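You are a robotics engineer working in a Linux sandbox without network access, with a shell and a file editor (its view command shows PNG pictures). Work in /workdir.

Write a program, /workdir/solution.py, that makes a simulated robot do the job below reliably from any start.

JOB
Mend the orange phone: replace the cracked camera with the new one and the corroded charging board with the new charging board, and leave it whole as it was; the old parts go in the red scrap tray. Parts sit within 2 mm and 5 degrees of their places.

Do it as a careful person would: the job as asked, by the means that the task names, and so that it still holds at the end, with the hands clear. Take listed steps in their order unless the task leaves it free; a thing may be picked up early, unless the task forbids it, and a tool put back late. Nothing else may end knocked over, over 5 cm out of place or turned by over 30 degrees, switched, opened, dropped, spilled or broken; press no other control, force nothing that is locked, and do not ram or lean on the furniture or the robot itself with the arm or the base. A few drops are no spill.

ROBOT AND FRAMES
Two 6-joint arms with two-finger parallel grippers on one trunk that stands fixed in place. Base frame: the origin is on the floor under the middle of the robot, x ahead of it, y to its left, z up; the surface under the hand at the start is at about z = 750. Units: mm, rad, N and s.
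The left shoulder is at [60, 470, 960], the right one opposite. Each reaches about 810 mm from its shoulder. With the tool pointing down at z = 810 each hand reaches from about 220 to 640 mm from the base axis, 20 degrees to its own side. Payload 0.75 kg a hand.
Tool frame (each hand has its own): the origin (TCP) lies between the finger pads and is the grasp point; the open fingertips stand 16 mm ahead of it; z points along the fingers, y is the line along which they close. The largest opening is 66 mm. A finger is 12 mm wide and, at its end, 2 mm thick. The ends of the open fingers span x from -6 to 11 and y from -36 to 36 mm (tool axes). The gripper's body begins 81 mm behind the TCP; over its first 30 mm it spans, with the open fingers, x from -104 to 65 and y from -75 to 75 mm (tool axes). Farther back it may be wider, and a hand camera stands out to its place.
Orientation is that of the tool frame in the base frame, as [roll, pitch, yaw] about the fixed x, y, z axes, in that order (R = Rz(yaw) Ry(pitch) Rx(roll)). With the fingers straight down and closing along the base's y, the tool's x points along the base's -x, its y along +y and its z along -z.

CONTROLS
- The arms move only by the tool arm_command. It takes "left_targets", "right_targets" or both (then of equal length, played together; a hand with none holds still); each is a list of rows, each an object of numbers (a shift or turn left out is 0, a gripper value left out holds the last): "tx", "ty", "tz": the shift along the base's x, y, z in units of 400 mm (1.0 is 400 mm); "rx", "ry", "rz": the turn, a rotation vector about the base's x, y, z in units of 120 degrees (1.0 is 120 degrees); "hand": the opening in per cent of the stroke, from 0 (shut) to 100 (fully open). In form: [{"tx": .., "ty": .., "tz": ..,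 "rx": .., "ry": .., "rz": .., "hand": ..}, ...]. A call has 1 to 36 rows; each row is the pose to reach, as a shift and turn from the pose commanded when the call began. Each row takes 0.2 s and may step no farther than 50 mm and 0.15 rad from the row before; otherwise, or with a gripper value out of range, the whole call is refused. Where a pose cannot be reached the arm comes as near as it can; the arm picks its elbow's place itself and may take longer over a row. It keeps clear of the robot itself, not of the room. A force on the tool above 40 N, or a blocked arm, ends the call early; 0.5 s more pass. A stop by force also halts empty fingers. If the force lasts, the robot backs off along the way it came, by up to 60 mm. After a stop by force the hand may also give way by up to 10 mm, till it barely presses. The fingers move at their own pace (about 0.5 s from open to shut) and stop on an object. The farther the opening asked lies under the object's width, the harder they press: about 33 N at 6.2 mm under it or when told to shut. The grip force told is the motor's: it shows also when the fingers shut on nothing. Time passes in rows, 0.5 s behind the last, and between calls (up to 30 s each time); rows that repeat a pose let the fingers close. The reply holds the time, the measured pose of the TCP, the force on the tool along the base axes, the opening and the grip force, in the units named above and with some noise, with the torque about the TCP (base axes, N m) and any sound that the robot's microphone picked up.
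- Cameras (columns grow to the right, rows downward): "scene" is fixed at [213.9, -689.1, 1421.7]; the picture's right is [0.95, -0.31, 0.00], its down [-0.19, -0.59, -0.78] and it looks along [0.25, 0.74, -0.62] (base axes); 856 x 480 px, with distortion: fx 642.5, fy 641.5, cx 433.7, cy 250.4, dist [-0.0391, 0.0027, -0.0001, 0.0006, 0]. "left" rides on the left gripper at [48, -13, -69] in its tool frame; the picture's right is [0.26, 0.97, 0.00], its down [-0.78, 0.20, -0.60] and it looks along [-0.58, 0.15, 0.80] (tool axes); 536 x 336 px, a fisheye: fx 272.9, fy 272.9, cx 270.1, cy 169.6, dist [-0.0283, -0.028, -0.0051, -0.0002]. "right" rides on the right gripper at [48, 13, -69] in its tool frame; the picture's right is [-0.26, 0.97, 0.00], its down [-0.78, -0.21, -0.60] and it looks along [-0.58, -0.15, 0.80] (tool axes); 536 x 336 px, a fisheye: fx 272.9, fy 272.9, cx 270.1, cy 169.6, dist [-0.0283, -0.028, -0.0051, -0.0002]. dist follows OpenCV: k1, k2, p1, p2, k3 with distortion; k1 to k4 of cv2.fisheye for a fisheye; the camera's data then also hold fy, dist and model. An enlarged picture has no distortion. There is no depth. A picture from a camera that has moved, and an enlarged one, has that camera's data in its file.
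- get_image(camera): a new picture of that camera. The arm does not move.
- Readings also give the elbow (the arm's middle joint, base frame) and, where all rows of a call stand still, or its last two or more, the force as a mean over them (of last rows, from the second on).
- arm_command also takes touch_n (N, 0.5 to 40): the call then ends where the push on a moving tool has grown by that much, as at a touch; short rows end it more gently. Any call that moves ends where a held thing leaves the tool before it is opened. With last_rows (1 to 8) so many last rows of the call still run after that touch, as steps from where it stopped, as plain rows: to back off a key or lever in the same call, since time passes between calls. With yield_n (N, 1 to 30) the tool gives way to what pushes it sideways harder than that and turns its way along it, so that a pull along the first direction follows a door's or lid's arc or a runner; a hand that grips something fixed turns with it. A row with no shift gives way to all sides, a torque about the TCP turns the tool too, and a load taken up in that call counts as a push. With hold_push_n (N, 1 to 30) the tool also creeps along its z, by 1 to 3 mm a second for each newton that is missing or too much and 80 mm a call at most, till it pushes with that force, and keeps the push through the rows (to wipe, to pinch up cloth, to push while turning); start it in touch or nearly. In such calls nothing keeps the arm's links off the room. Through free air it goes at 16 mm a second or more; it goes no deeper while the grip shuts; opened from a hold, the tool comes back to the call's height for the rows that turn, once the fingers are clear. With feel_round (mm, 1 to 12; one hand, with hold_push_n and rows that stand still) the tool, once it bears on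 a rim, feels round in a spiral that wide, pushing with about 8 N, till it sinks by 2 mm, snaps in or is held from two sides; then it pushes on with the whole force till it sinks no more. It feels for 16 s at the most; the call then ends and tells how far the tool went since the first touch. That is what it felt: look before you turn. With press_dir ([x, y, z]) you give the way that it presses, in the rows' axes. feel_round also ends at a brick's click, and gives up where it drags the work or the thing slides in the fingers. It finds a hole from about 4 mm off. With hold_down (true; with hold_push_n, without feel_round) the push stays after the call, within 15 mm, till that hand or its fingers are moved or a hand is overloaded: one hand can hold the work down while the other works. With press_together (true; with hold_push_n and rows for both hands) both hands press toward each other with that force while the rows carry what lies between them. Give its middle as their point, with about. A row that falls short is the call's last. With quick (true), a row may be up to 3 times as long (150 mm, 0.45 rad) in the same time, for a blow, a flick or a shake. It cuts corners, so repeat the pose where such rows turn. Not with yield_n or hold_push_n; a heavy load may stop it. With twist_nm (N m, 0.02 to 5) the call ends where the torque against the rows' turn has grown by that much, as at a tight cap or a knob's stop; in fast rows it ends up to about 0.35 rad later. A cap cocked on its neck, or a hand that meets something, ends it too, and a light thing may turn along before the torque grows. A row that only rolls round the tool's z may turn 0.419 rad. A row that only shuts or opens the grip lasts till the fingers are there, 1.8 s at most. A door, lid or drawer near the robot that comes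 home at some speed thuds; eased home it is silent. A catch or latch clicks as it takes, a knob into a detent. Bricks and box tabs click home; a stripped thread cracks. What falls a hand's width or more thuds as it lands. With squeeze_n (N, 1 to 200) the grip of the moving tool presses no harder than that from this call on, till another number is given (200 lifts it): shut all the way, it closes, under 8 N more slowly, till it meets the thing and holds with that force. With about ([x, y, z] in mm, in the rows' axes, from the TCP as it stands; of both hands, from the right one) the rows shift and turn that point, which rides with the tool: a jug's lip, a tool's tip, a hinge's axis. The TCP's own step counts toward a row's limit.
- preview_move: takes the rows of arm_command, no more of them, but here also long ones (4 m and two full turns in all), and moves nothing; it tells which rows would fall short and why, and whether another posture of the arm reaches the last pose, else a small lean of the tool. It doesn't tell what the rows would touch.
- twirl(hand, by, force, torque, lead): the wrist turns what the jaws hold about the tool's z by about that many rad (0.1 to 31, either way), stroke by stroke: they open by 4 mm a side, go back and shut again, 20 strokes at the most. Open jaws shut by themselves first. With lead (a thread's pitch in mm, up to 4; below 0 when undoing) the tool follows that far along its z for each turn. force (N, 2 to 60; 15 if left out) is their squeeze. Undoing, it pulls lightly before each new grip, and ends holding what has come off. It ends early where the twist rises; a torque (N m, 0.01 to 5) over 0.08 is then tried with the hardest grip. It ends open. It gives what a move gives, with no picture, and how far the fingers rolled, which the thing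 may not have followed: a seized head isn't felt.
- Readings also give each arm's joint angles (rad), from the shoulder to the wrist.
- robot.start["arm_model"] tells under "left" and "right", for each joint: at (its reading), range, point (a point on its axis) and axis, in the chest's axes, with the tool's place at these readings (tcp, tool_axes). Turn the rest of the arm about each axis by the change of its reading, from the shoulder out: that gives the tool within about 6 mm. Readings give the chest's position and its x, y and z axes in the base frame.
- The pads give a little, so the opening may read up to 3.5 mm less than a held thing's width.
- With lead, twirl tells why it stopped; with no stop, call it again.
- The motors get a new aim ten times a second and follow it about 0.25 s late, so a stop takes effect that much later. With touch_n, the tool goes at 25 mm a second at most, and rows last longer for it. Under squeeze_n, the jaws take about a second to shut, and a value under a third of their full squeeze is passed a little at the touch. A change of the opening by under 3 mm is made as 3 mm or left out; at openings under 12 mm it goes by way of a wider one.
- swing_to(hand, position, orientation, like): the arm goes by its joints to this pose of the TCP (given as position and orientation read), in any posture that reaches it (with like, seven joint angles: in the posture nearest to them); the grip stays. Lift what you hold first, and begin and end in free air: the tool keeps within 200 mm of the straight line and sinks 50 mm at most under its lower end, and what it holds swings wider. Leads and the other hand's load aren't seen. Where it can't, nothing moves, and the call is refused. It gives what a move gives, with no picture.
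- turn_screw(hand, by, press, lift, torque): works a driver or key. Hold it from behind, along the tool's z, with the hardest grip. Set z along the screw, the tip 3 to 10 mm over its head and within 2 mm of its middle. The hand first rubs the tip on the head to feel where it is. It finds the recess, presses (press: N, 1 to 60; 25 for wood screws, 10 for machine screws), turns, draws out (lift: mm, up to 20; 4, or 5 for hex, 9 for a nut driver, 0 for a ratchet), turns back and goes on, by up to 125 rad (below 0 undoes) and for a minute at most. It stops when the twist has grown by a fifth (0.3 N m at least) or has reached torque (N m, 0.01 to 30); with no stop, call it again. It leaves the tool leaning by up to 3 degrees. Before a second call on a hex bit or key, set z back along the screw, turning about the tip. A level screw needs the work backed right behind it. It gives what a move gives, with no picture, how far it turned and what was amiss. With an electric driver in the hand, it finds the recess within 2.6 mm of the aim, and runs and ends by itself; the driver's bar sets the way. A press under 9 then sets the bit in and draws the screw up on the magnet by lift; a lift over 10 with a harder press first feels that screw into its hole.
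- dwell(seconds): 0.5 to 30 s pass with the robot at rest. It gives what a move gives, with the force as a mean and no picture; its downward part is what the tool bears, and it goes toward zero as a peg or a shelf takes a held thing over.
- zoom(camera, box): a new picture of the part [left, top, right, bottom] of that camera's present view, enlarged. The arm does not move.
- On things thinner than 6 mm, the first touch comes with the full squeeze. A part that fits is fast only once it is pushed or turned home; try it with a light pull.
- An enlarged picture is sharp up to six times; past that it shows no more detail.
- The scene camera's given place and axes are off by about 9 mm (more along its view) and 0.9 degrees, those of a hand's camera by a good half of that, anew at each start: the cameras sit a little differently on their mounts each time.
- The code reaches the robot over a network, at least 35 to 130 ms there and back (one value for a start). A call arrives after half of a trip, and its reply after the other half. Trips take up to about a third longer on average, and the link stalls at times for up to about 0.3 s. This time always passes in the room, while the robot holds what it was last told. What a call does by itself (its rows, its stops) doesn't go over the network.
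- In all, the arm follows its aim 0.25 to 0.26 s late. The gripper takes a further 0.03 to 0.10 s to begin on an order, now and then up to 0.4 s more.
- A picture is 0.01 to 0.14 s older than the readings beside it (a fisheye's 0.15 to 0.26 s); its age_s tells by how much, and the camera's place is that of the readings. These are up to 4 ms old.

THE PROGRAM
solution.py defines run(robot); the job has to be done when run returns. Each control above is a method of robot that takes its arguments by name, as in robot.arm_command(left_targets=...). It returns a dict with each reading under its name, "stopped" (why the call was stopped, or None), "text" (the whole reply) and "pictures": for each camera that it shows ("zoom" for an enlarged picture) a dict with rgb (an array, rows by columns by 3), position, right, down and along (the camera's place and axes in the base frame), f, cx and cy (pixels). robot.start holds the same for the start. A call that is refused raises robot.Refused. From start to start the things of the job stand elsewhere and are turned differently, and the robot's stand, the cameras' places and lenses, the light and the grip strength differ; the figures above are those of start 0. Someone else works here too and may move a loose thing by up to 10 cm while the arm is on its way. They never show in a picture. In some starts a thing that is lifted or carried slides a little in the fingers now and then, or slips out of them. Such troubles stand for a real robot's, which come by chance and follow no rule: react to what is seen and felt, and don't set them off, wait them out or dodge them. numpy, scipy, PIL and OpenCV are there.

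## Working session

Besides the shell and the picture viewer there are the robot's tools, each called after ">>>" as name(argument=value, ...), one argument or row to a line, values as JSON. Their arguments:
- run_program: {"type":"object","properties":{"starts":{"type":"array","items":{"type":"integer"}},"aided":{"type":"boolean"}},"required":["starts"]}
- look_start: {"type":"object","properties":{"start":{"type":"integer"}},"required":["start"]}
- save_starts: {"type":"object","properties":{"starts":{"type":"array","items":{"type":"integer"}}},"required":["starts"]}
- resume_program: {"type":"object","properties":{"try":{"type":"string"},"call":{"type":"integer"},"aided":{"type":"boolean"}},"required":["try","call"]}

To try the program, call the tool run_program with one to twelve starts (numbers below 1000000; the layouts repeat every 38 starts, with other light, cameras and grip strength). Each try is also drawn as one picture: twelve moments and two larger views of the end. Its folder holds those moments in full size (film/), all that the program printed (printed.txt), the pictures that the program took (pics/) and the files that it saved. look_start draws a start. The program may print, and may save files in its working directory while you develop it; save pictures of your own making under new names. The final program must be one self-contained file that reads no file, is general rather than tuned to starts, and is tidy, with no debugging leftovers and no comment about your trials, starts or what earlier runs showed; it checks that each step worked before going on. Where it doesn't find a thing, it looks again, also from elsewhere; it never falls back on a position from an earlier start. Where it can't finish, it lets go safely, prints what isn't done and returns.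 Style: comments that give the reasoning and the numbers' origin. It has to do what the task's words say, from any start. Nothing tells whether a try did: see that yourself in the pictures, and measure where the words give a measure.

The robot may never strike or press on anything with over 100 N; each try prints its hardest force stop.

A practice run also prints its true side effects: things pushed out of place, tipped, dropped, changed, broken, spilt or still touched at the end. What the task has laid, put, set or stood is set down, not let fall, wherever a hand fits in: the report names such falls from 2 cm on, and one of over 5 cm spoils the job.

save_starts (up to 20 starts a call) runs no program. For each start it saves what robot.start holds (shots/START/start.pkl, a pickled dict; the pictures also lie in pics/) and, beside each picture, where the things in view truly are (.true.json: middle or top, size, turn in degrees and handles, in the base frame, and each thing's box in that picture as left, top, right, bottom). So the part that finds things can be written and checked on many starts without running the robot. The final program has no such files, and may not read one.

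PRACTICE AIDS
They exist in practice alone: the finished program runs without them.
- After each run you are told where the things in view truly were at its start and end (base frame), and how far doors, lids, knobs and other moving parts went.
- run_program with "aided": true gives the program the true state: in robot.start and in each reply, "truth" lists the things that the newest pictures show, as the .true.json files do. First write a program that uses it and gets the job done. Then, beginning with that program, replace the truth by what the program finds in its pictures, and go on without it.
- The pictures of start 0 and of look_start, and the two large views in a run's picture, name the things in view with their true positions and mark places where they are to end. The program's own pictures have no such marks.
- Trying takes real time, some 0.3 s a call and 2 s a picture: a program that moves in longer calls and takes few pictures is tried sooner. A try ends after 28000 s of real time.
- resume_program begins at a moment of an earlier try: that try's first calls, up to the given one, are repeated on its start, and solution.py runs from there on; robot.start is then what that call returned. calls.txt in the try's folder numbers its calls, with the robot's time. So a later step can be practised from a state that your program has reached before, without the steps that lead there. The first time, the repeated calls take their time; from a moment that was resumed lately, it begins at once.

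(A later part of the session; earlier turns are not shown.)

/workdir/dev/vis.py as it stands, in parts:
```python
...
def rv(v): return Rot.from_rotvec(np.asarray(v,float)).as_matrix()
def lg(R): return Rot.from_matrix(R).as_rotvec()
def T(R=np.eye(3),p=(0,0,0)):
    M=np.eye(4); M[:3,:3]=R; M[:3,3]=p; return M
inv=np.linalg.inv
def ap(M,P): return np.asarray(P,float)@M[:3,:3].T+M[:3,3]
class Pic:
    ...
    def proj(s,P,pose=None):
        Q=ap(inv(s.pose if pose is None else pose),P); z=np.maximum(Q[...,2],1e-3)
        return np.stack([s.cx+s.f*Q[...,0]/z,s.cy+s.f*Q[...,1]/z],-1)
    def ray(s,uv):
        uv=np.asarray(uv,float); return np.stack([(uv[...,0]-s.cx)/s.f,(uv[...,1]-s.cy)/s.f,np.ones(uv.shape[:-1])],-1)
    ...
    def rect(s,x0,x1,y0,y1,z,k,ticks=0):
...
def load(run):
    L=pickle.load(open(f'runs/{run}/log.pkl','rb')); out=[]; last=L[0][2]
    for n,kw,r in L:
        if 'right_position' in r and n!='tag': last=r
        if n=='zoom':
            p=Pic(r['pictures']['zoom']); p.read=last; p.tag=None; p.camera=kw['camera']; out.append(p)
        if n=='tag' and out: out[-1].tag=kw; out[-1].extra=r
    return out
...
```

View /tmp/a.png

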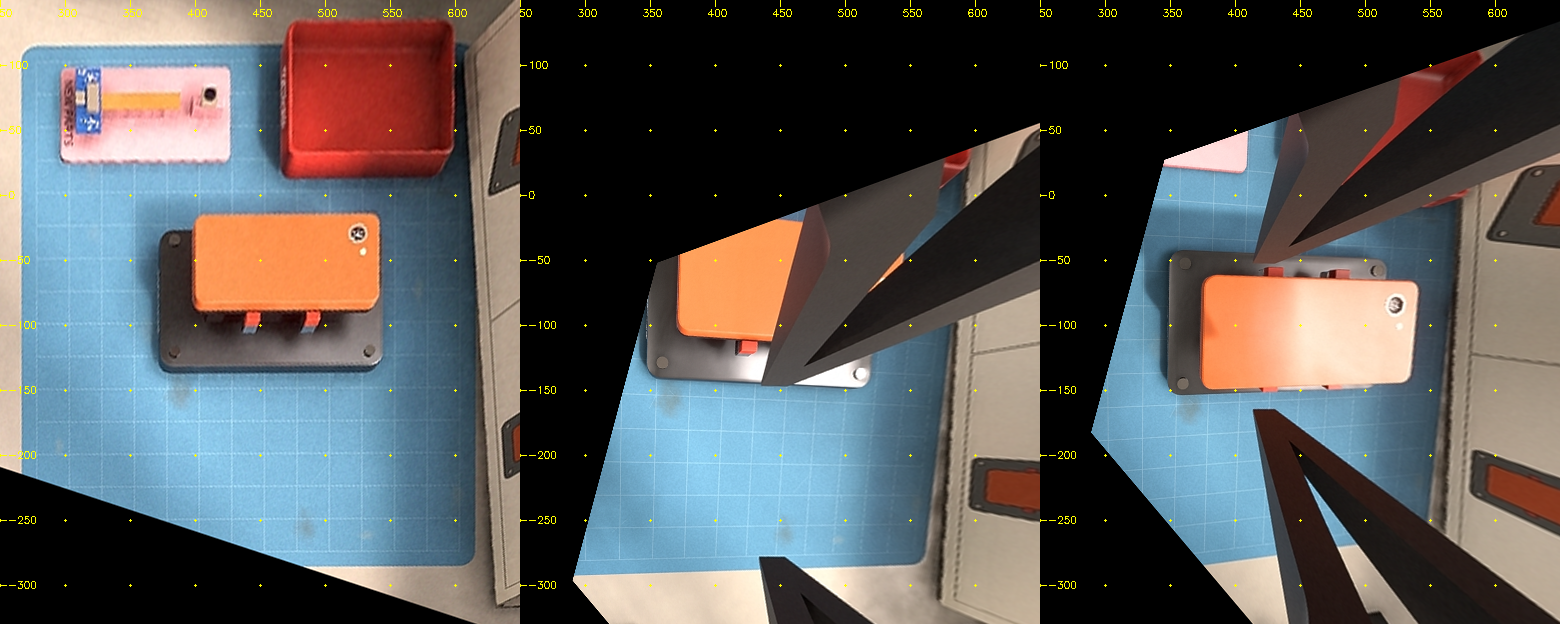

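```bash
cd /workdir; cat >> dev/vis.py <<'E'
from scipy.optimize import least_squares
def mat_mask(rgb):
    f=cv2.GaussianBlur(rgb.astype(np.float32),(0,0),1.0)+4
    r,g,b=f[...,0],f[...,1],f[...,2]
    m=(b>1.18*r)&(g>1.12*r)&(g>0.62*b)&(b>50)
    return cv2.erode(m.astype(np.uint8),np.ones((7,7),np.uint8))>0
def ridges(rgb,sig=1.3):
    g=np.log(rgb[...,:2].astype(np.float32)@np.float32([.65,.35])+8)
    g=cv2.GaussianBlur(g,(0,0),sig)
    D=lambda a,b: cv2.Sobel(g,cv2.CV_32F,a,b,ksize=3)
    gx,gy,xx,yy,xy=D(1,0)/8,D(0,1)/8,D(2,0)/4,D(0,2)/4,D(1,1)/4
    lam=(xx+yy)/2-np.hypot((xx-yy)/2,xy)
    m=mat_mask(rgb); w=m*1.0
    a=0.5*np.arctan2(-2*cv2.GaussianBlur(xy*np.maximum(-lam,0)*np.float32(w),(0,0),3),-cv2.GaussianBlur((xx-yy)*np.maximum(-lam,0)*np.float32(w),(0,0),3))
    nx,ny=np.cos(a),np.sin(a)
    l=xx*nx*nx+2*xy*nx*ny+yy*ny*ny
    t=-(gx*nx+gy*ny)/np.minimum(l,-1e-9)
    if m.sum()<500: return np.zeros((0,2)),np.zeros((0,2)),np.zeros(0)
    noise=1.48*np.median(abs(l[m]))
    k=m&(-l>2.5*noise)&(abs(t)<0.55)
    v,u=np.nonzero(k)
    return np.c_[u+(t*nx)[k],v+(t*ny)[k]],np.c_[nx[k],ny[k]],np.minimum(-l[k]/noise,8)/8
PITCH=25.0; ZM=750.3
def grid_fit(p,origin=None,verbose=False):
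    uv,n,w=ridges(p.rgb); r=p.ray(uv); N=np.cross(r,np.c_[-n[:,1],n[:,0],0*w]); N/=np.linalg.norm(N,axis=1)[:,None]
    R=p.pose[:3,:3].copy()
    for s in (.2,.15,.1,.07,.05,.04,.03,.03,.02,.02):
        M=N@R.T; k=(abs(M[:,1])<abs(M[:,0])).astype(int); e=M[np.arange(len(M)),k]
        J=np.cross(M,np.eye(3)[k]); W=w/(1+(e/s)**2)**2
        R=rv(-np.linalg.solve(J.T@(J*W[:,None])+1e-3*np.eye(3),J.T@(W*e)))@R
    d=r@R.T; s_=(d[:,:2]/-d[:,2:])[np.arange(len(M)),k]; W=W*(d[:,2]<-.45)
    h0=p.pose[2,3]-ZM; best=[]
    for h in h0*np.exp(np.arange(-.25,.25,.003)):
        c=[(W*np.exp(2j*np.pi*s_*h/PITCH))[k==i].sum() for i in (0,1)]; best.append((abs(c[0])+abs(c[1]),h,c))
    sc,h,c=max(best,key=lambda b:b[0]); xy=-np.angle(c)/2/np.pi*PITCH
    pose=T(R,[xy[0],xy[1],ZM+h])   # in grid frame modulo pitch
    for s in (3,2,1.5,1,.7,.5,.5,.5):
        d=r@pose[:3,:3].T; X=pose[:3,3]+d*((ZM-pose[2,3])/d[:,2])[:,None]
        Y=X.copy(); i=np.arange(len(X)); Y[i,k]=np.round(X[i,k]/PITCH)*PITCH
        Q=ap(inv(pose),Y); e=((p.proj(Y,pose)-uv)*n).sum(1)
        g=np.c_[n*p.f/Q[:,2:],-(n*Q[:,:2]).sum(1)*p.f/Q[:,2]**2]; J=-np.c_[g,np.cross(Q,g)]
        W=w/(1+(e/s)**2)**2*(d[:,2]<-.3)*(abs((N@pose[:3,:3].T)[i,k])<.15)
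        x=-np.linalg.solve(J.T@(J*W[:,None]),J.T@(W*e)); pose=pose@T(rv(x[3:]),x[:3])
    good=abs(e)<1
    if verbose: print('grid n',len(e),'inl',good.sum(),'rms %.2f'%np.sqrt((e[good]**2).mean()),'rot',np.degrees(lg(pose[:3,:3]@p.nom[:3,:3].T)),'dz %.1f'%(pose[2,3]-p.nom[2,3]),'dxy mod',(pose[:2,3]-p.nom[:2,3])%25)
    return pose,good.sum()
E
cat > /tmp/m.py <<'E'
import sys; sys.path.insert(0,'dev')
from vis import *
for run in ('004_start0','004_start1','004_start3'):
    P=load(run)
    for i,p in enumerate(P[:36]):
        if p.tag.endswith('M') and i not in (1,13,15): continue
        print(i,p.tag,end=' ')
        try: grid_fit(p,verbose=True)
        except Exception as e: print(e)
E
python3 /tmp/m.py
```

```text
0 finger grid n 3615 inl 3089 rms 0.28 rot [-4.53 -2.69  2.62] dz -3.5 dxy mod [0.39 6.56]
1 fingerM grid n 6384 inl 5551 rms 0.31 rot [-4.73 -3.87  2.22] dz -1.0 dxy mod [19.48  8.19]
2 finger grid n 3339 inl 2810 rms 0.28 rot [-4.4  -2.86  2.64] dz -5.0 dxy mod [24.99  6.31]
4 finger grid n 3142 inl 2575 rms 0.31 rot [-4.5  -2.33  2.62] dz -9.1 dxy mod [1.08 5.96]
6 finger grid n 2932 inl 2385 rms 0.29 rot [-4.73 -2.6   2.63] dz -9.3 dxy mod [0.93 6.29]
8 roll grid n 4605 inl 3739 rms 0.30 rot [-0.64 -5.6   0.56] dz -5.6 dxy mod [12.85 13.19]
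9 roll grid n 3691 inl 3036 rms 0.30 rot [-5.77 -4.62  1.41] dz -8.7 dxy mod [18.61  7.24]
10 roll grid n 4054 inl 3438 rms 0.28 rot [-2.95 -3.52  0.48] dz -4.8 dxy mod [24.2   5.22]
11 roll grid n 4471 inl 3684 rms 0.30 rot [-2.86 -8.77  1.72] dz -6.2 dxy mod [4.22 8.29]
12 view grid n 3349 inl 2685 rms 0.31 rot [-5.49 -4.73  0.92] dz -8.4 dxy mod [21.34 13.6 ]
13 viewM grid n 3277 inl 2680 rms 0.32 rot [-5.33 -4.94  0.55] dz -8.1 dxy mod [21.53  9.88]
14 view grid n 3720 inl 2976 rms 0.33 rot [-4.44 -4.63  1.76] dz -7.6 dxy mod [21.    9.86]
15 viewM grid n 2548 inl 1890 rms 0.36 rot [-4.6  -5.18  1.38] dz -4.2 dxy mod [16.85 10.35]
16 view grid n 2905 inl 2373 rms 0.32 rot [-5.06 -4.73  0.31] dz -9.4 dxy mod [19.68  7.86]
18 view grid n 4093 inl 3391 rms 0.32 rot [-4.19 -9.67  1.57] dz -5.8 dxy mod [ 2.14 13.88]
20 view grid n 3867 inl 3153 rms 0.32 rot [-0.92 -4.8  -0.56] dz -1.3 dxy mod [16.31 18.53]
22 view grid n 3985 inl 3374 rms 0.30 rot [-8.84 -5.06 -1.66] dz -20.1 dxy mod [16.37 23.31]
24 view grid n 2826 inl 2159 rms 0.36 rot [-3.3  -5.33  3.03] dz -2.0 dxy mod [14.25 19.84]
26 view grid n 2220 inl 1837 rms 0.33 rot [-4.29 -7.91  1.35] dz -16.6 dxy mod [11.52  8.28]
28 view grid n 1433 inl 1120 rms 0.34 rot [-5.09 -7.1   1.08] dz -17.6 dxy mod [10.2   9.23]
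30 view grid n 2355 inl 1905 rms 0.35 rot [-0.47 -9.68  0.85] dz -15.2 dxy mod [7.27 8.82]
32 view grid n 2189 inl 1700 rms 0.36 rot [-2.08 -7.44 -0.5 ] dz -10.6 dxy mod [ 7.76 10.56]
34 view grid n 1402 inl 1066 rms 0.38 rot [-2.01 -9.25  1.3 ] dz -31.7 dxy mod [7.84 1.68]
0 finger grid n 4899 inl 4074 rms 0.33 rot [0.95 0.77 3.07] dz 4.4 dxy mod [12.16 19.5 ]
1 fingerM grid n 5882 inl 4781 rms 0.35 rot [ 0.35 -0.1   2.83] dz 5.1 dxy mod [ 7.75 19.86]
2 finger grid n 4926 inl 4077 rms 0.32 rot [0.37 0.86 3.07] dz 1.9 dxy mod [13.05 21.63]
4 finger grid n 5032 inl 4149 rms 0.33 rot [-0.54  0.5   3.17] dz 2.7 dxy mod [10.58  0.  ]
6 finger grid n 4966 inl 4136 rms 0.31 rot [-0.11  0.61  3.14] dz 3.9 dxy mod [11.65 23.51]
8 roll grid n 2920 inl 2370 rms 0.34 rot [ 3.32 -2.93  1.15] dz 6.6 dxy mod [ 2.18 17.64]
9 roll grid n 3817 inl 3112 rms 0.33 rot [-1.25 -3.55  2.15] dz 2.0 dxy mod [20.64  6.39]
10 roll grid n 4876 inl 4139 rms 0.29 rot [1.58 0.71 1.18] dz 1.2 dxy mod [15.57 13.32]
11 roll grid n 4501 inl 3849 rms 0.32 rot [ 3.04 -4.5   2.51] dz -5.8 dxy mod [0.73 6.85]
12 view grid n 3766 inl 3084 rms 0.33 rot [ 0.56 -0.25  3.17] dz 1.9 dxy mod [ 6.34 21.69]
13 viewM grid n 3351 inl 2714 rms 0.38 rot [ 1.15 -0.65  2.83] dz 6.9 dxy mod [ 4.56 14.61]
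14 view grid n 3745 inl 2999 rms 0.34 rot [ 0.57 -0.41  3.15] dz 3.3 dxy mod [ 6.94 21.52]
15 viewM grid n 4241 inl 3282 rms 0.40 rot [1.4  0.04 2.86] dz -0.2 dxy mod [ 7.83 18.67]
16 view grid n 2996 inl 2415 rms 0.35 rot [0.61 0.55 3.04] dz 4.8 dxy mod [ 7.24 20.36]
18 view grid n 3982 inl 3187 rms 0.37 rot [ 2.03 -3.53  2.79] dz 0.3 dxy mod [ 4.81 12.9 ]
20 view grid n 2143 inl 1647 rms 0.35 rot [ 4.13 -0.72  1.4 ] dz 0.7 dxy mod [ 8.96 17.48]
22 view grid n 1949 inl 1583 rms 0.34 rot [-0.63 -1.6   2.88] dz -4.9 dxy mod [8.57 9.58]
24 view grid n 3244 inl 2548 rms 0.36 rot [-0.4  -1.05  3.45] dz -1.0 dxy mod [23.16 21.76]
26 view grid n 834 inl 647 rms 0.37 rot [-0.83 -3.43  2.39] dz -7.7 dxy mod [ 4.42 19.39]
28 view grid n 1211 inl 940 rms 0.37 rot [-1.43 -6.46  2.79] dz -8.6 dxy mod [20.48 19.87]
30 view grid n 763 inl 528 rms 0.44 rot [ 4.53 -3.87  1.87] dz -23.7 dxy mod [21.3   4.28]
32 view grid n 944 inl 699 rms 0.42 rot [ 6.09 -2.    1.21] dz -25.7 dxy mod [13.6  23.13]
34 view grid n 739 inl 591 rms 0.38 rot [ 1.11 -8.3   3.53] dz 16.3 dxy mod [24.64  3.98]
0 finger grid n 4607 inl 3870 rms 0.31 rot [-2.21  1.35  9.39] dz -1.4 dxy mod [23.89 17.52]
1 fingerM grid n 6731 inl 5715 rms 0.35 rot [-1.27 -0.46  9.34] dz 1.9 dxy mod [17.12 14.46]
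2 finger grid n 4269 inl 3518 rms 0.33 rot [-1.52  1.    9.32] dz -0.8 dxy mod [24.   14.39]
4 finger grid n 4235 inl 3512 rms 0.34 rot [-0.81  0.3   9.2 ] dz -0.3 dxy mod [20.93 11.73]
6 finger grid n 4156 inl 3425 rms 0.33 rot [-0.43  1.27  9.14] dz -4.5 dxy mod [24.49 11.38]
8 roll grid n 3275 inl 2660 rms 0.33 rot [-2.36 -3.9   8.13] dz -3.4 dxy mod [24.94 18.72]
9 roll grid n 3243 inl 2678 rms 0.33 rot [-5.37 -1.69  9.36] dz -5.8 dxy mod [8.87 0.01]
10 roll grid n 3865 inl 3256 rms 0.34 rot [-0.17 -1.18  7.96] dz -5.1 dxy mod [20.95 12.  ]
11 roll grid n 3401 inl 2837 rms 0.34 rot [ 1.44 -2.6   9.24] dz -1.8 dxy mod [18.1  10.65]
12 view grid n 4094 inl 3355 rms 0.33 rot [-2.23 -0.04  8.84] dz -2.3 dxy mod [20.17 17.1 ]
13 viewM grid n 3812 inl 2827 rms 0.39 rot [-1.99 -0.23  8.7 ] dz -6.9 dxy mod [22.18 12.79]
14 view grid n 4654 inl 3805 rms 0.34 rot [-1.29 -0.04  9.11] dz -1.9 dxy mod [20.48 14.2 ]
15 viewM grid n 4435 inl 3318 rms 0.40 rot [-2.05  0.03  8.87] dz 2.1 dxy mod [18.83 15.99]
16 view grid n 3300 inl 2602 rms 0.35 rot [-2.21  0.12  8.62] dz -1.1 dxy mod [19.61 18.37]
18 view grid n 4420 inl 3593 rms 0.36 rot [-2.37 -3.68  9.45] dz -4.1 dxy mod [12.93 24.34]
20 view grid n 3616 inl 2866 rms 0.36 rot [ 1.55 -3.05  7.26] dz -2.0 dxy mod [3.44 7.38]
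22 view grid n 2378 inl 2001 rms 0.34 rot [ 0.57 -0.93  7.34] dz -7.4 dxy mod [20.83 18.94]
24 view grid n 3662 inl 2893 rms 0.36 rot [-4.3  -1.21  9.22] dz -0.9 dxy mod [14.92 16.51]
26 view grid n 1374 inl 1080 rms 0.38 rot [-0.76 -2.5   9.3 ] dz 3.0 dxy mod [15.37 13.31]
28 view grid n 2222 inl 1750 rms 0.35 rot [-3.81 -2.95  8.73] dz -8.2 dxy mod [17.81 20.97]
30 view grid n 1571 inl 1170 rms 0.40 rot [ 1.28 -6.41  8.66] dz -10.3 dxy mod [20.06 14.26]
32 view grid n 2169 inl 1592 rms 0.41 rot [ 0.61 -5.98  8.13] dz -8.4 dxy mod [19.35 17.47]
34 view grid n 1274 inl 1011 rms 0.38 rot [-5.87 -6.05  8.13] dz -4.5 dxy mod [ 4.68 19.7 ]
```

```bash
cd /workdir; cat > /tmp/m.py <<'E'
import sys; sys.path.insert(0,'dev')
from vis import *
P=load('004_start1')
ims=[]
for i in (0,1,10):
    p=P[i]; pose,_=grid_fit(p)
    uv,n,w=ridges(p.rgb); r=p.ray(uv)
    d=r@pose[:3,:3].T; X=pose[:3,3]+d*((ZM-pose[2,3])/d[:,2])[:,None]
    N=np.cross(r,np.c_[-n[:,1],n[:,0],0*w])@pose[:3,:3].T; k=(abs(N[:,1])<abs(N[:,0])).astype(int)
    v=X[np.arange(len(X)),k]; e=v-np.round(v/25)*25
    im=p.rgb[:,:,::-1].copy()
    for (u,vv),ee,kk in zip(uv,e,k): im[int(round(vv)),int(round(u))]=(0,0,255) if ee>.3 else (255,0,0) if ee<-.3 else (0,255,0) if kk else (0,255,255)
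    ims.append(im)
    for kk in (0,1): print(i,kk,[(int(m),round(float(np.median(e[s])),2)) for m in np.unique(np.round(v/25)) for s in [(k==kk)&(np.round(v/25)==m)] if s.sum()>30])
cv2.imwrite('/tmp/a.png',np.hstack(ims))
E
python3 /tmp/m.py
```

```text
0 0 [(-1, 1.38), (0, 0.12), (1, 0.02), (2, -0.87), (3, -0.66), (4, -0.3), (5, -2.51), (6, -1.68)]
0 1 [(-5, 1.05), (-4, 0.71), (-3, 0.02), (-2, 0.5), (-1, 0.13), (0, -0.97), (1, -1.35), (2, 0.46), (3, 1.65), (4, 1.04), (5, 0.67), (6, -3.43)]
1 0 [(-1, 8.82), (0, 2.08), (1, 0.09), (2, -0.99), (3, 0.27), (4, -0.32), (5, -0.99), (6, -0.16), (7, -0.18), (8, -1.94)]
1 1 [(-5, 1.38), (-4, 2.22), (-3, 2.05), (-2, 0.36), (-1, 0.62), (0, -4.77), (1, -0.27), (2, -0.24), (3, -1.65)]
10 0 [(-1, 2.7), (0, 0.57), (1, 0.24), (2, -0.91), (3, 0.25), (4, -0.65), (5, -1.29), (6, -1.63), (7, -1.83)]
10 1 [(-4, 1.3), (-3, -0.77), (-2, -0.23), (-1, 0.17), (0, -0.65), (1, -0.57), (2, -0.25), (3, 0.03), (4, 1.58), (5, -0.27), (6, -1.3), (7, -3.85)]
```

View /tmp/a.png

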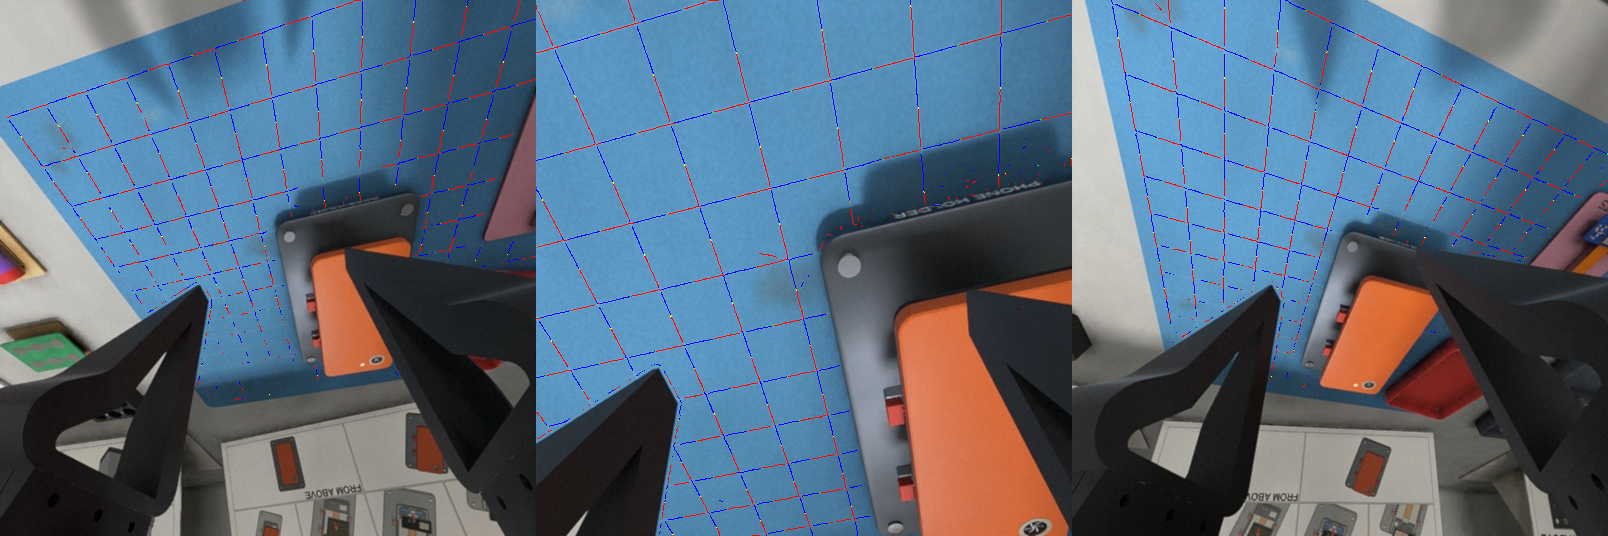

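```bash
cd /workdir; python3 - <<'E'
s=open('dev/vis.py').read()
s=s.replace("    d=r@R.T; s_=(d[:,:2]","    k=1-k; d=r@R.T; s_=(d[:,:2]").replace("(N@pose[:3,:3].T)[i,k])<.15","(N@pose[:3,:3].T)[i,1-k])<.15")
open('dev/vis.py','w').write(s)
E
cat > /tmp/m.py <<'E'
import sys; sys.path.insert(0,'dev')
from vis import *
for run in ('004_start0','004_start1'):
    P=load(run)
    for i,p in enumerate(P[:36]):
        if p.tag.endswith('M') and i not in (1,13,15): continue
        print(i,p.tag,end=' ')
        try: p.pose,_=grid_fit(p,verbose=True)
        except Exception as e: print(e)
for i in (0,10):
    p=P[i]; pose=p.pose
    uv,n,w=ridges(p.rgb); r=p.ray(uv)
    d=r@pose[:3,:3].T; X=pose[:3,3]+d*((ZM-pose[2,3])/d[:,2])[:,None]
    N=np.cross(r,np.c_[-n[:,1],n[:,0],0*w])@pose[:3,:3].T; k=(abs(N[:,1])>abs(N[:,0])).astype(int)
    v=X[np.arange(len(X)),k]; e=v-np.round(v/25)*25
    for kk in (0,1): print(i,kk,[(int(m),round(float(np.median(e[s])),2)) for m in np.unique(np.round(v/25)) for s in [(k==kk)&(np.round(v/25)==m)] if s.sum()>30])
E
python3 /tmp/m.py
```

```text
0 finger grid n 3615 inl 3504 rms 0.20 rot [-3.96 -5.4   1.5 ] dz -5.8 dxy mod [ 5.02 16.79]
1 fingerM grid n 6384 inl 6221 rms 0.29 rot [-4.11 -5.28  1.5 ] dz -6.2 dxy mod [ 5.41 17.17]
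2 finger grid n 3339 inl 3195 rms 0.19 rot [-3.91 -5.38  1.49] dz -5.7 dxy mod [ 5.12 16.58]
4 finger grid n 3142 inl 2954 rms 0.20 rot [-3.9  -5.38  1.49] dz -5.6 dxy mod [ 5.   16.63]
6 finger grid n 2932 inl 2770 rms 0.20 rot [-3.94 -5.35  1.51] dz -5.7 dxy mod [ 5.11 16.72]
8 roll grid n 4605 inl 4478 rms 0.23 rot [-3.91 -5.19  1.59] dz -4.7 dxy mod [ 1.13 11.95]
9 roll grid n 3691 inl 3634 rms 0.20 rot [-3.91 -5.33  1.6 ] dz -5.8 dxy mod [ 3.59 13.7 ]
10 roll grid n 4054 inl 3952 rms 0.24 rot [-4.24 -5.65  1.51] dz -4.9 dxy mod [ 4.19 21.21]
11 roll grid n 4471 inl 4363 rms 0.23 rot [-4.21 -5.71  1.53] dz -2.8 dxy mod [ 1.93 23.89]
12 view grid n 3349 inl 3237 rms 0.28 rot [-4.21 -6.15 -0.12] dz -7.6 dxy mod [ 4.19 20.09]
13 viewM grid n 3277 inl 3153 rms 0.25 rot [-4.14 -6.32 -0.09] dz -7.9 dxy mod [ 3.65 19.8 ]
14 view grid n 3720 inl 3571 rms 0.28 rot [-3.59 -6.22  0.86] dz -7.8 dxy mod [ 3.72 18.89]
15 viewM grid n 2548 inl 2303 rms 0.26 rot [-3.54 -6.15  0.88] dz -7.9 dxy mod [ 4.01 18.72]
16 view grid n 2905 inl 2855 rms 0.27 rot [-4.51 -6.25 -0.56] dz -7.4 dxy mod [ 3.48 20.16]
18 view grid n 4093 inl 3968 rms 0.26 rot [-4.22 -6.35  0.74] dz -2.9 dxy mod [24.23  1.17]
20 view grid n 3867 inl 3744 rms 0.25 rot [-3.61 -6.26 -0.24] dz -4.7 dxy mod [23.98 12.56]
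22 view grid n 3985 inl 3843 rms 0.27 rot [-6.57 -5.81 -3.43] dz -15.9 dxy mod [ 1.53 23.41]
24 view grid n 2826 inl 2698 rms 0.28 rot [-0.75 -5.45  2.78] dz 0.5 dxy mod [ 0.14 22.25]
26 view grid n 2220 inl 2051 rms 0.25 rot [-1.82 -6.13  0.36] dz -8.1 dxy mod [24.73 17.49]
28 view grid n 1433 inl 1378 rms 0.26 rot [-2.71 -5.74  0.04] dz -8.5 dxy mod [23.77 18.1 ]
30 view grid n 2355 inl 2261 rms 0.29 rot [-2.02 -6.28  0.65] dz -6.1 dxy mod [21.7  23.86]
32 view grid n 2189 inl 2160 rms 0.30 rot [-2.94 -5.96 -0.08] dz -5.0 dxy mod [20.68 24.07]
34 view grid n 1402 inl 1361 rms 0.27 rot [-1.73 -5.33  0.7 ] dz -3.5 dxy mod [21.34 19.63]
0 finger grid n 4899 inl 4775 rms 0.27 rot [ 1.09 -1.42  2.16] dz 3.0 dxy mod [16.62  5.83]
1 fingerM grid n 5882 inl 5558 rms 0.29 rot [ 1.12 -1.35  2.16] dz 3.0 dxy mod [16.71  5.68]
2 finger grid n 4926 inl 4803 rms 0.26 rot [ 1.08 -1.42  2.17] dz 3.0 dxy mod [16.87  6.04]
4 finger grid n 5032 inl 4815 rms 0.27 rot [ 1.09 -1.45  2.16] dz 3.0 dxy mod [16.79  6.07]
6 finger grid n 4966 inl 4770 rms 0.26 rot [ 1.08 -1.44  2.16] dz 3.0 dxy mod [16.81  6.1 ]
8 roll grid n 2920 inl 2777 rms 0.28 rot [ 0.98 -1.26  2.19] dz 4.6 dxy mod [18.43 13.94]
9 roll grid n 3817 inl 3716 rms 0.27 rot [ 0.99 -1.32  2.18] dz 3.8 dxy mod [16.51 10.43]
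10 roll grid n 4876 inl 4729 rms 0.26 rot [ 1.16 -1.38  2.12] dz 2.2 dxy mod [19.19  2.19]
11 roll grid n 4501 inl 4404 rms 0.26 rot [ 1.24 -1.48  2.17] dz 2.2 dxy mod [22.34  0.16]
12 view grid n 3766 inl 3683 rms 0.26 rot [ 1.33 -1.33  2.17] dz 3.3 dxy mod [16.11  5.7 ]
13 viewM grid n 3351 inl 3064 rms 0.32 rot [ 1.34 -1.29  2.2 ] dz 3.0 dxy mod [16.13  5.61]
14 view grid n 3745 inl 3584 rms 0.25 rot [ 1.41 -1.17  2.16] dz 3.7 dxy mod [16.68  6.15]
15 viewM grid n 4241 inl 3959 rms 0.29 rot [ 1.17 -1.38  2.16] dz 3.2 dxy mod [16.01  6.72]
16 view grid n 2996 inl 2907 rms 0.29 rot [ 1.3  -1.4   2.17] dz 3.7 dxy mod [16.39  5.79]
18 view grid n 3982 inl 3872 rms 0.31 rot [ 1.29 -1.36  2.18] dz 2.4 dxy mod [23.96  0.79]
20 view grid n 2143 inl 1950 rms 0.29 rot [ 1.44 -1.15  2.19] dz 5.6 dxy mod [18.93 14.46]
22 view grid n 1949 inl 1785 rms 0.28 rot [ 2.37 -1.91  1.34] dz 4.7 dxy mod [20.62  8.  ]
24 view grid n 3244 inl 3130 rms 0.28 rot [ 0.83 -0.49  2.64] dz 1.8 dxy mod [13.52  7.66]
26 view grid n 834 inl 708 rms 0.28 rot [ 1.71 -1.34  2.02] dz 5.0 dxy mod [15.72  6.08]
28 view grid n 1211 inl 1163 rms 0.29 rot [ 1.66 -1.81  1.76] dz 5.1 dxy mod [15.93  5.33]
30 view grid n 763 inl 697 rms 0.27 rot [ 1.11 -0.69  1.61] dz 2.9 dxy mod [24.17  1.79]
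32 view grid n 944 inl 878 rms 0.26 rot [ 2.   -1.89  1.49] dz 1.3 dxy mod [22.72 23.9 ]
34 view grid n 739 inl 728 rms 0.28 rot [ 1.02 -2.18  1.95] dz 3.2 dxy mod [13.51  5.72]
0 0 [(-2, -0.03), (-1, 0.01), (0, 0.01), (1, 0.07), (2, 0.11), (3, -0.16), (4, -0.12), (5, -0.34)]
0 1 [(-6, -0.05), (-5, -0.02), (-4, 0.06), (-3, 0.11), (-2, -0.09), (-1, -0.09), (0, 0.05), (1, 0.13), (2, -0.26), (3, -0.11), (4, 0.01), (5, 0.11)]
10 0 [(-2, -0.06), (-1, 0.02), (0, 0.03), (1, 0.11), (2, 0.08), (3, -0.13), (4, -0.16), (5, -0.15)]
10 1 [(-4, -0.02), (-3, -0.02), (-2, 0.06), (-1, 0.09), (0, -0.05), (1, -0.16), (2, -0.05), (3, 0.07), (4, -0.43), (5, -0.24), (6, -0.0), (7, 0.04)]
```

```bash
cd /workdir; cat > /tmp/m.py <<'E'
import sys; sys.path.insert(0,'dev')
from vis import *
P=load('004_start0')
def place(p,guess):
    pose,_=grid_fit(p); pose[:2,3]+=np.round((p.nom[:2,3]+guess-pose[:2,3])/25)*25; p.pose=pose
ims=[]
for i in (12,14,18):
    p=P[i]; place(p,np.array([2,-3])); ims.append(p.rect(370,540,-150,-40,789.6,3,10))
ims2=[P[i].rect(360,530,-150,-40,758,3,10) for i in (12,14,18)]
cv2.imwrite('/tmp/a.png',np.vstack([np.hstack(ims),np.hstack(ims2)]))
E
python3 /tmp/m.py
```

```text
(no output)
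```

View /tmp/a.png

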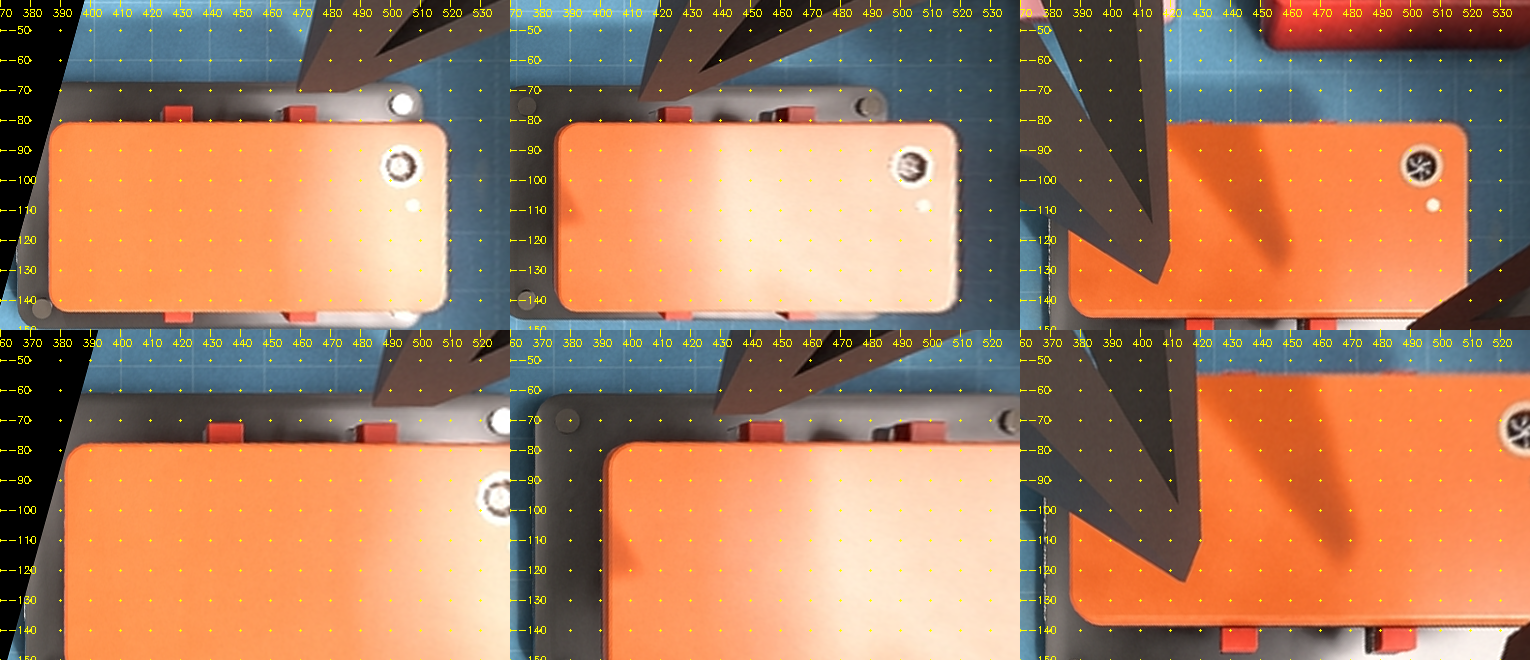

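```bash
cd /workdir; cat > /tmp/m.py <<'E'
import sys; sys.path.insert(0,'dev')
from vis import *
P=load('004_start0')
ims=[]
for i,c in ((1,(0,0)),(5,(0,0)),(7,(0,0))):
    p=P[i]; print(p.f,p.cx,p.cy,p.read['right_opening'])
    im=p.rgb[:,:,::-1].astype(np.float32); im=(255*(im/255)**.55).astype(np.uint8); ims.append(im)
cv2.imwrite('/tmp/a.png',np.hstack(ims))
# roll axis in the camera frame
for run in ('004_start0','004_start1','004_start3'):
    P=load(run); Ts=[]
    for i in (0,8,9,10,11):
        p=P[i]; pose,_=grid_fit(p); Ts.append((pose,p.nom))
    C=T(rv(np.array([-449.4,-582.7,1758.5])/1000),[47.5,12.6,-70.2])
    for pose,nom in Ts: pose[:2,3]+=np.round((nom[:2,3]+(Ts[0][0][:2,3]-Ts[0][1][:2,3])-pose[:2,3])/25)*25
    def res(x):
        E=T(rv(x[:3]),x[3:6]); M=T(rv(np.r_[x[6:8],0]),np.r_[x[8:10],0])@C; o=[]
        for pose,nom in Ts:
            tl=nom@inv(C); tl0=Ts[0][1]@inv(C)
            Q=tl0@E@inv(tl0)@tl@M; D=inv(Q)@pose; o+=[*D[:3,3],*(lg(D[:3,:3])*200)]
        return o
    r=least_squares(res,np.zeros(10)); print(run,'mount rot',np.degrees(r.x[6:8]),'pos',(T(rv(np.r_[r.x[6:8],0]),np.r_[r.x[8:10],0])@C)[:3,3],'rms',np.sqrt(np.mean(r.fun**2)))
E
python3 /tmp/m.py
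```

```text
489.0 268.1 405.4 66.0
489.0 268.1 405.4 20.1
489.0 268.1 405.4 0.0
004_start0 mount rot [0.27 0.2 ] pos [ 40.12  12.98 -70.3 ] rms 0.26254886628928
004_start1 mount rot [ 0.11 -0.14] pos [ 55.05  12.32 -70.06] rms 0.12537201391452987
004_start3 mount rot [ 0.08 -0.26] pos [ 45.07  12.26 -69.96] rms 0.1548837515851466
```

View /tmp/a.png

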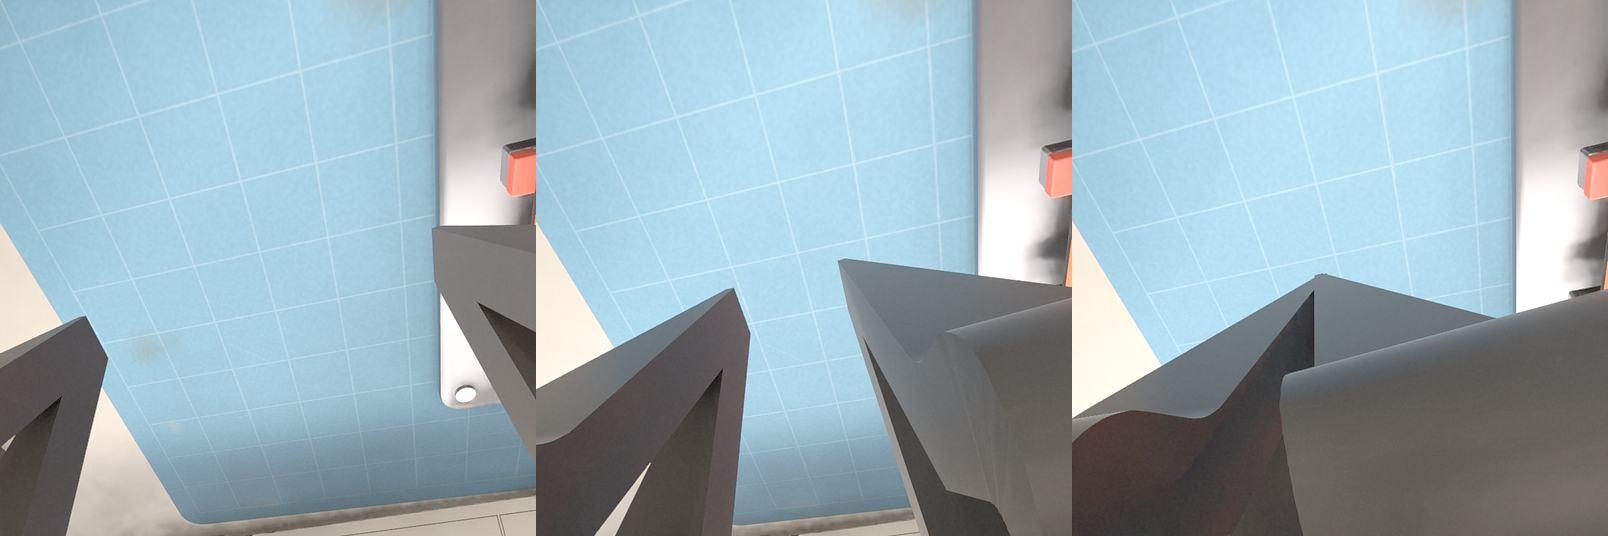

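```bash
cd /workdir; cat > /tmp/m.py <<'E'
import sys; sys.path.insert(0,'dev')
from vis import *
from scipy.ndimage import map_coordinates
C0=T(rv(np.array([-449.4,-582.7,1758.5])/1000),[47.5,12.6,-70.2])
roll={'004_start0':(.27,.2,40.12,12.98),'004_start1':(.11,-.14,55.05,12.32),'004_start3':(.08,-.26,45.07,12.26)}
pics={r:load(r)[:8] for r in roll}
def mount(x): return T(rv(np.radians(x[:3]))@C0[:3,:3],x[3:6])
def lines(g,o):
    out=[]
    for s in (-1,1):
        f=lambda x,y,z:[x,s*(o/2+g[0]+y),z]
        out+=[(f(g[1],0,16+g[9]),f(g[2],0,16-g[9]),s,1),(f(g[2]+g[10],0,16),f(g[3],g[4],-20),s,1),(f(g[5],g[6],16),f(g[7],g[8],-10),s,-1)]
    return out
g=np.array([0,6,-6,-12,0,6,1.2,18,12,0,0.])
X={r:np.array([v[0],v[1],0,v[2],v[3],-70]) for r,v in roll.items()}
# hand-picked points for a first guess
p0,p4=pics['004_start0'][0],pics['004_start0'][4]
clicks=[(p0,0,(183,261)),(p0,0,(192,280)),(p0,1,(192,280)),(p0,1,(138,495)),(p0,2,(182,260)),(p0,2,(0,363)),(p0,3,(346,218)),(p0,3,(346,244)),(p0,4,(346,244)),(p0,4,(500,492)),(p0,5,(347,217)),(p0,5,(536,217)),
(p4,0,(235,248)),(p4,0,(242,268)),(p4,1,(242,268)),(p4,1,(212,500)),(p4,2,(234,247)),(p4,2,(90,322)),(p4,3,(284,234)),(p4,3,(286,255)),(p4,4,(286,255)),(p4,4,(360,500)),(p4,5,(285,233)),(p4,5,(400,241))]
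obs=[('004_start0',p,k,np.array([uv],float)) for p,k,uv in clicks]
R=list(roll)
def res(x):
    g=x[:11]; o=[]
    for r,p,k,uv in obs:
        m=x[11+6*R.index(r):][:6]; a,b=p.proj(np.array(lines(g,p.read['right_opening'])[k][:2]),mount(m)); t=(b-a)/np.linalg.norm(b-a)
        o.append((uv-a)@np.array([-t[1],t[0]]))
    for i,r in enumerate(R):
        m=x[11+6*i:][:6]; v=roll[r]; o.append(np.r_[(m[:2]-v[:2])*20,m[2]*1,(m[3:5]-v[2:])*10,(m[5]+70)*.02])
    o.append(g[[9,10]]*np.array([30,30]))
    return np.concatenate(o)
x=np.r_[g,np.concatenate(list(X.values()))]
x=least_squares(res,x).x; print(x[:11],x[11:].reshape(3,6))
for rng in (14,10,6,3,2):
    obs=[]
    for i,r in enumerate(R):
        for p in pics[r][:6]:
            G=cv2.GaussianBlur(p.rgb.astype(np.float32).mean(2),(0,0),.7)
            for k,(A,B,s,sg) in enumerate(lines(x[:11],p.read['right_opening'])):
                if k>2 and p.read['right_opening']<30: continue
                a,b=p.proj(np.array([A,B]),mount(x[11+6*i:][:6])); L=np.linalg.norm(b-a); t=(b-a)/L; n=np.array([-t[1],t[0]])*s*sg*-1
                u=a+np.arange(3,L-3,2.)[:,None]*t; u=u[(u>8).all(1)&(u<528).all(1)]
                if not len(u): continue
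                d=np.arange(-rng,rng+.01,.25); Q=u[:,None]+d[None,:,None]*n
                S=map_coordinates(G,[Q[...,1],Q[...,0]],order=3); D=np.gradient(S,axis=1)*4
                if abs(D.min(1)).mean()>D.max(1).mean(): D=-D
                j=D.argmax(1); ok=D.max(1)>8
                obs.append((r,p,k,(u+d[j][:,None]*n)[ok]))
    f=least_squares(res,x,loss='cauchy',f_scale=max(.4,rng/6)); x=f.x; print(rng,x[:11],'\n',x[11:].reshape(3,6),np.median(abs(f.fun)))
ims=[]
for i,r in enumerate(R):
    p=pics[r][3]; im=p.rgb[:,:,::-1].copy()
    for A,B,s,sg in lines(x[:11],p.read['right_opening']):
        a,b=p.proj(np.array([A,B]),mount(x[11+6*i:][:6])); cv2.line(im,tuple((a*16).astype(int)),tuple((b*16).astype(int)),(0,255,255),1,cv2.LINE_AA,4)
    ims.append(im)
cv2.imwrite('/tmp/a.png',np.hstack(ims))
E
python3 /tmp/m.py
```

```text
[ -0.45 149.5   -1.04 -11.21   3.14   9.86  -3.13   6.58  38.94  -0.    -0.  ] [[  0.28   0.2    0.49  40.12  13.   -68.91]
 [  0.11  -0.14   0.    55.05  12.32 -70.  ]
 [  0.08  -0.26   0.    45.07  12.26 -70.  ]]
14 [  -0.51 -108.54   -1.03  -14.28    3.85    7.33    2.83   12.79   13.93    2.23    0.  ] 
 [[  0.41  -0.27  -0.33  40.45  12.41 -70.91]
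 [  0.09  -0.14   0.69  54.65  13.   -74.96]
 [  0.07  -0.23   0.13  45.06  12.34 -71.72]] 0.36508878153436874
10 [  -1.46 -254.85    3.06   -9.96    3.63    5.52   -2.39   10.67    9.3    20.86    0.  ] 
 [[  0.69   0.14  -0.04  40.17  13.16 -83.17]
 [ -0.3   -0.14   0.56  54.9   12.39 -87.07]
 [ -0.05  -0.16   0.3   45.11  12.46 -83.67]] 0.26585187567806473
6 [  -1.83 -319.22    5.16   -7.84    3.41    4.65   -5.13    9.69    7.33   28.61    0.  ] 
 [[  0.9    0.19   0.03  40.15  13.5  -88.42]
 [ -0.34  -0.15   0.55  55.    12.29 -92.36]
 [  0.06  -0.07   0.36  45.08  12.64 -89.04]] 0.3262542970883287
3 [  -1.85 -319.5     5.09   -7.5     3.33    4.99   -6.72    9.66    6.98   30.11    0.  ] 
 [[  0.54   0.2   -0.02  40.24  13.01 -89.21]
 [ -0.36  -0.14   0.63  55.03  12.32 -93.07]
 [  0.07  -0.05   0.38  45.07  12.66 -89.57]] 0.28019097182899333
2 [  -1.97 -327.22    5.51   -7.15    3.37    4.59   -6.46    9.55    6.54   32.11    0.  ] 
 [[  0.49   0.2   -0.02  40.31  12.98 -90.32]
 [ -0.37  -0.14   0.65  55.05  12.34 -94.05]
 [  0.07  -0.02   0.38  45.06  12.66 -90.58]] 0.24913620947440235
```

View /tmp/a.png

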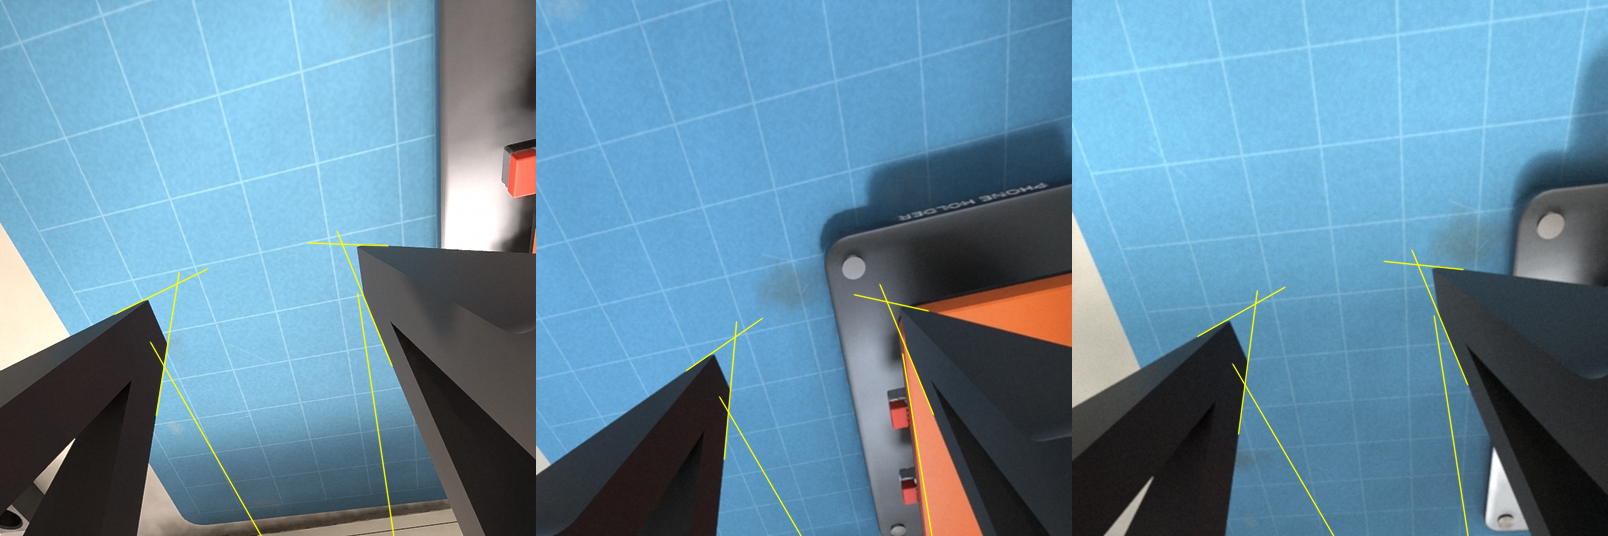

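```bash
cd /workdir; sed -i 's/o.append(g\[\[9,10\]\]\*np.array(\[30,30\]))/o.append(np.r_[g[9]*10,g[10]*300,(g[1]-g[5])*300,(g[6]-1.2)*3])/' /tmp/m.py; python3 - <<'E'
s=open('/tmp/m.py').read()
s=s.replace("f=least_squares(res,x,loss='cauchy',f_scale=max(.4,rng/6)); x=f.x","NP=3*6+4; rs=lambda x:(lambda e,c:np.r_[np.sign(e[:-NP])*c*np.sqrt(np.log1p((e[:-NP]/c)**2))*.3,e[-NP:]])(res(x),max(.4,rng/6)); f=least_squares(rs,x); x=f.x; f.fun=res(x)")
s=s.replace("for rng in (14,10,6,3,2):","for rng in (40,25,14,10,6,3,2):")
open('/tmp/m.py','w').write(s)
E
cp /tmp/m.py dev/fingerba.py; python3 /tmp/m.py
```

```text
[ -0.46   8.74  -1.02 -11.21   3.15   8.74   1.19   6.53  39.16   0.01  -0.  ] [[  0.28   0.2    0.49  40.12  13.   -68.84]
 [  0.11  -0.14   0.    55.05  12.32 -70.  ]
 [  0.08  -0.26   0.    45.07  12.26 -70.  ]]
40 [ -0.28   8.48  -1.65 -15.04   4.15   8.48   1.6   13.46  13.88   0.01  -0.  ] 
 [[  0.33   0.19  -0.02  40.13  12.69 -69.78]
 [ -0.04  -0.17   0.54  54.96  12.63 -73.66]
 [  0.    -0.22   0.3   45.15  12.44 -70.07]] 0.2843747603458414
25 [ -0.16   8.28  -1.77 -14.89   3.81   8.28   1.59  13.03  14.51  -0.01   0.  ] 
 [[  0.33   0.2   -0.03  40.1   12.76 -70.33]
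 [ -0.02  -0.17   0.45  54.97  12.59 -73.96]
 [  0.02  -0.23   0.2   45.17  12.42 -70.41]] 0.23997696805070737
14 [ -0.1    8.22  -1.8  -14.6    3.58   8.22   1.54  13.01  14.35  -0.01   0.  ] 
 [[  0.34   0.2   -0.05  40.13  12.81 -70.58]
 [ -0.02  -0.17   0.44  54.96  12.57 -74.05]
 [  0.02  -0.23   0.21  45.15  12.42 -70.54]] 0.2207790070848439
10 [ -0.1    8.21  -1.82 -14.61   3.57   8.21   1.52  12.96  14.46  -0.01   0.  ] 
 [[  0.34   0.2   -0.05  40.12  12.81 -70.61]
 [ -0.01  -0.17   0.42  54.96  12.55 -74.05]
 [  0.02  -0.23   0.2   45.15  12.41 -70.56]] 0.24892280366291913
6 [ -0.09   8.21  -1.83 -14.65   3.58   8.21   1.48  12.9   14.65  -0.01   0.  ] 
 [[  0.34   0.2   -0.04  40.12  12.82 -70.62]
 [  0.01  -0.17   0.36  54.97  12.51 -73.97]
 [  0.03  -0.23   0.19  45.15  12.4  -70.54]] 0.24644939110440062
3 [ -0.07   8.19  -1.89 -14.74   3.59   8.19   1.35  12.73  15.07  -0.     0.  ] 
 [[  0.33   0.19  -0.02  40.1   12.84 -70.71]
 [  0.06  -0.16   0.23  55.    12.42 -73.83]
 [  0.04  -0.24   0.13  45.14  12.36 -70.53]] 0.2450468578914591
2 [ -0.05   8.16  -1.94 -14.73   3.57   8.16   1.31  12.69  15.13   0.    -0.  ] 
 [[  0.32   0.19  -0.02  40.09  12.85 -70.79]
 [  0.07  -0.16   0.2   55.    12.39 -73.84]
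 [  0.05  -0.24   0.11  45.14  12.34 -70.56]] 0.24971092489330698
```

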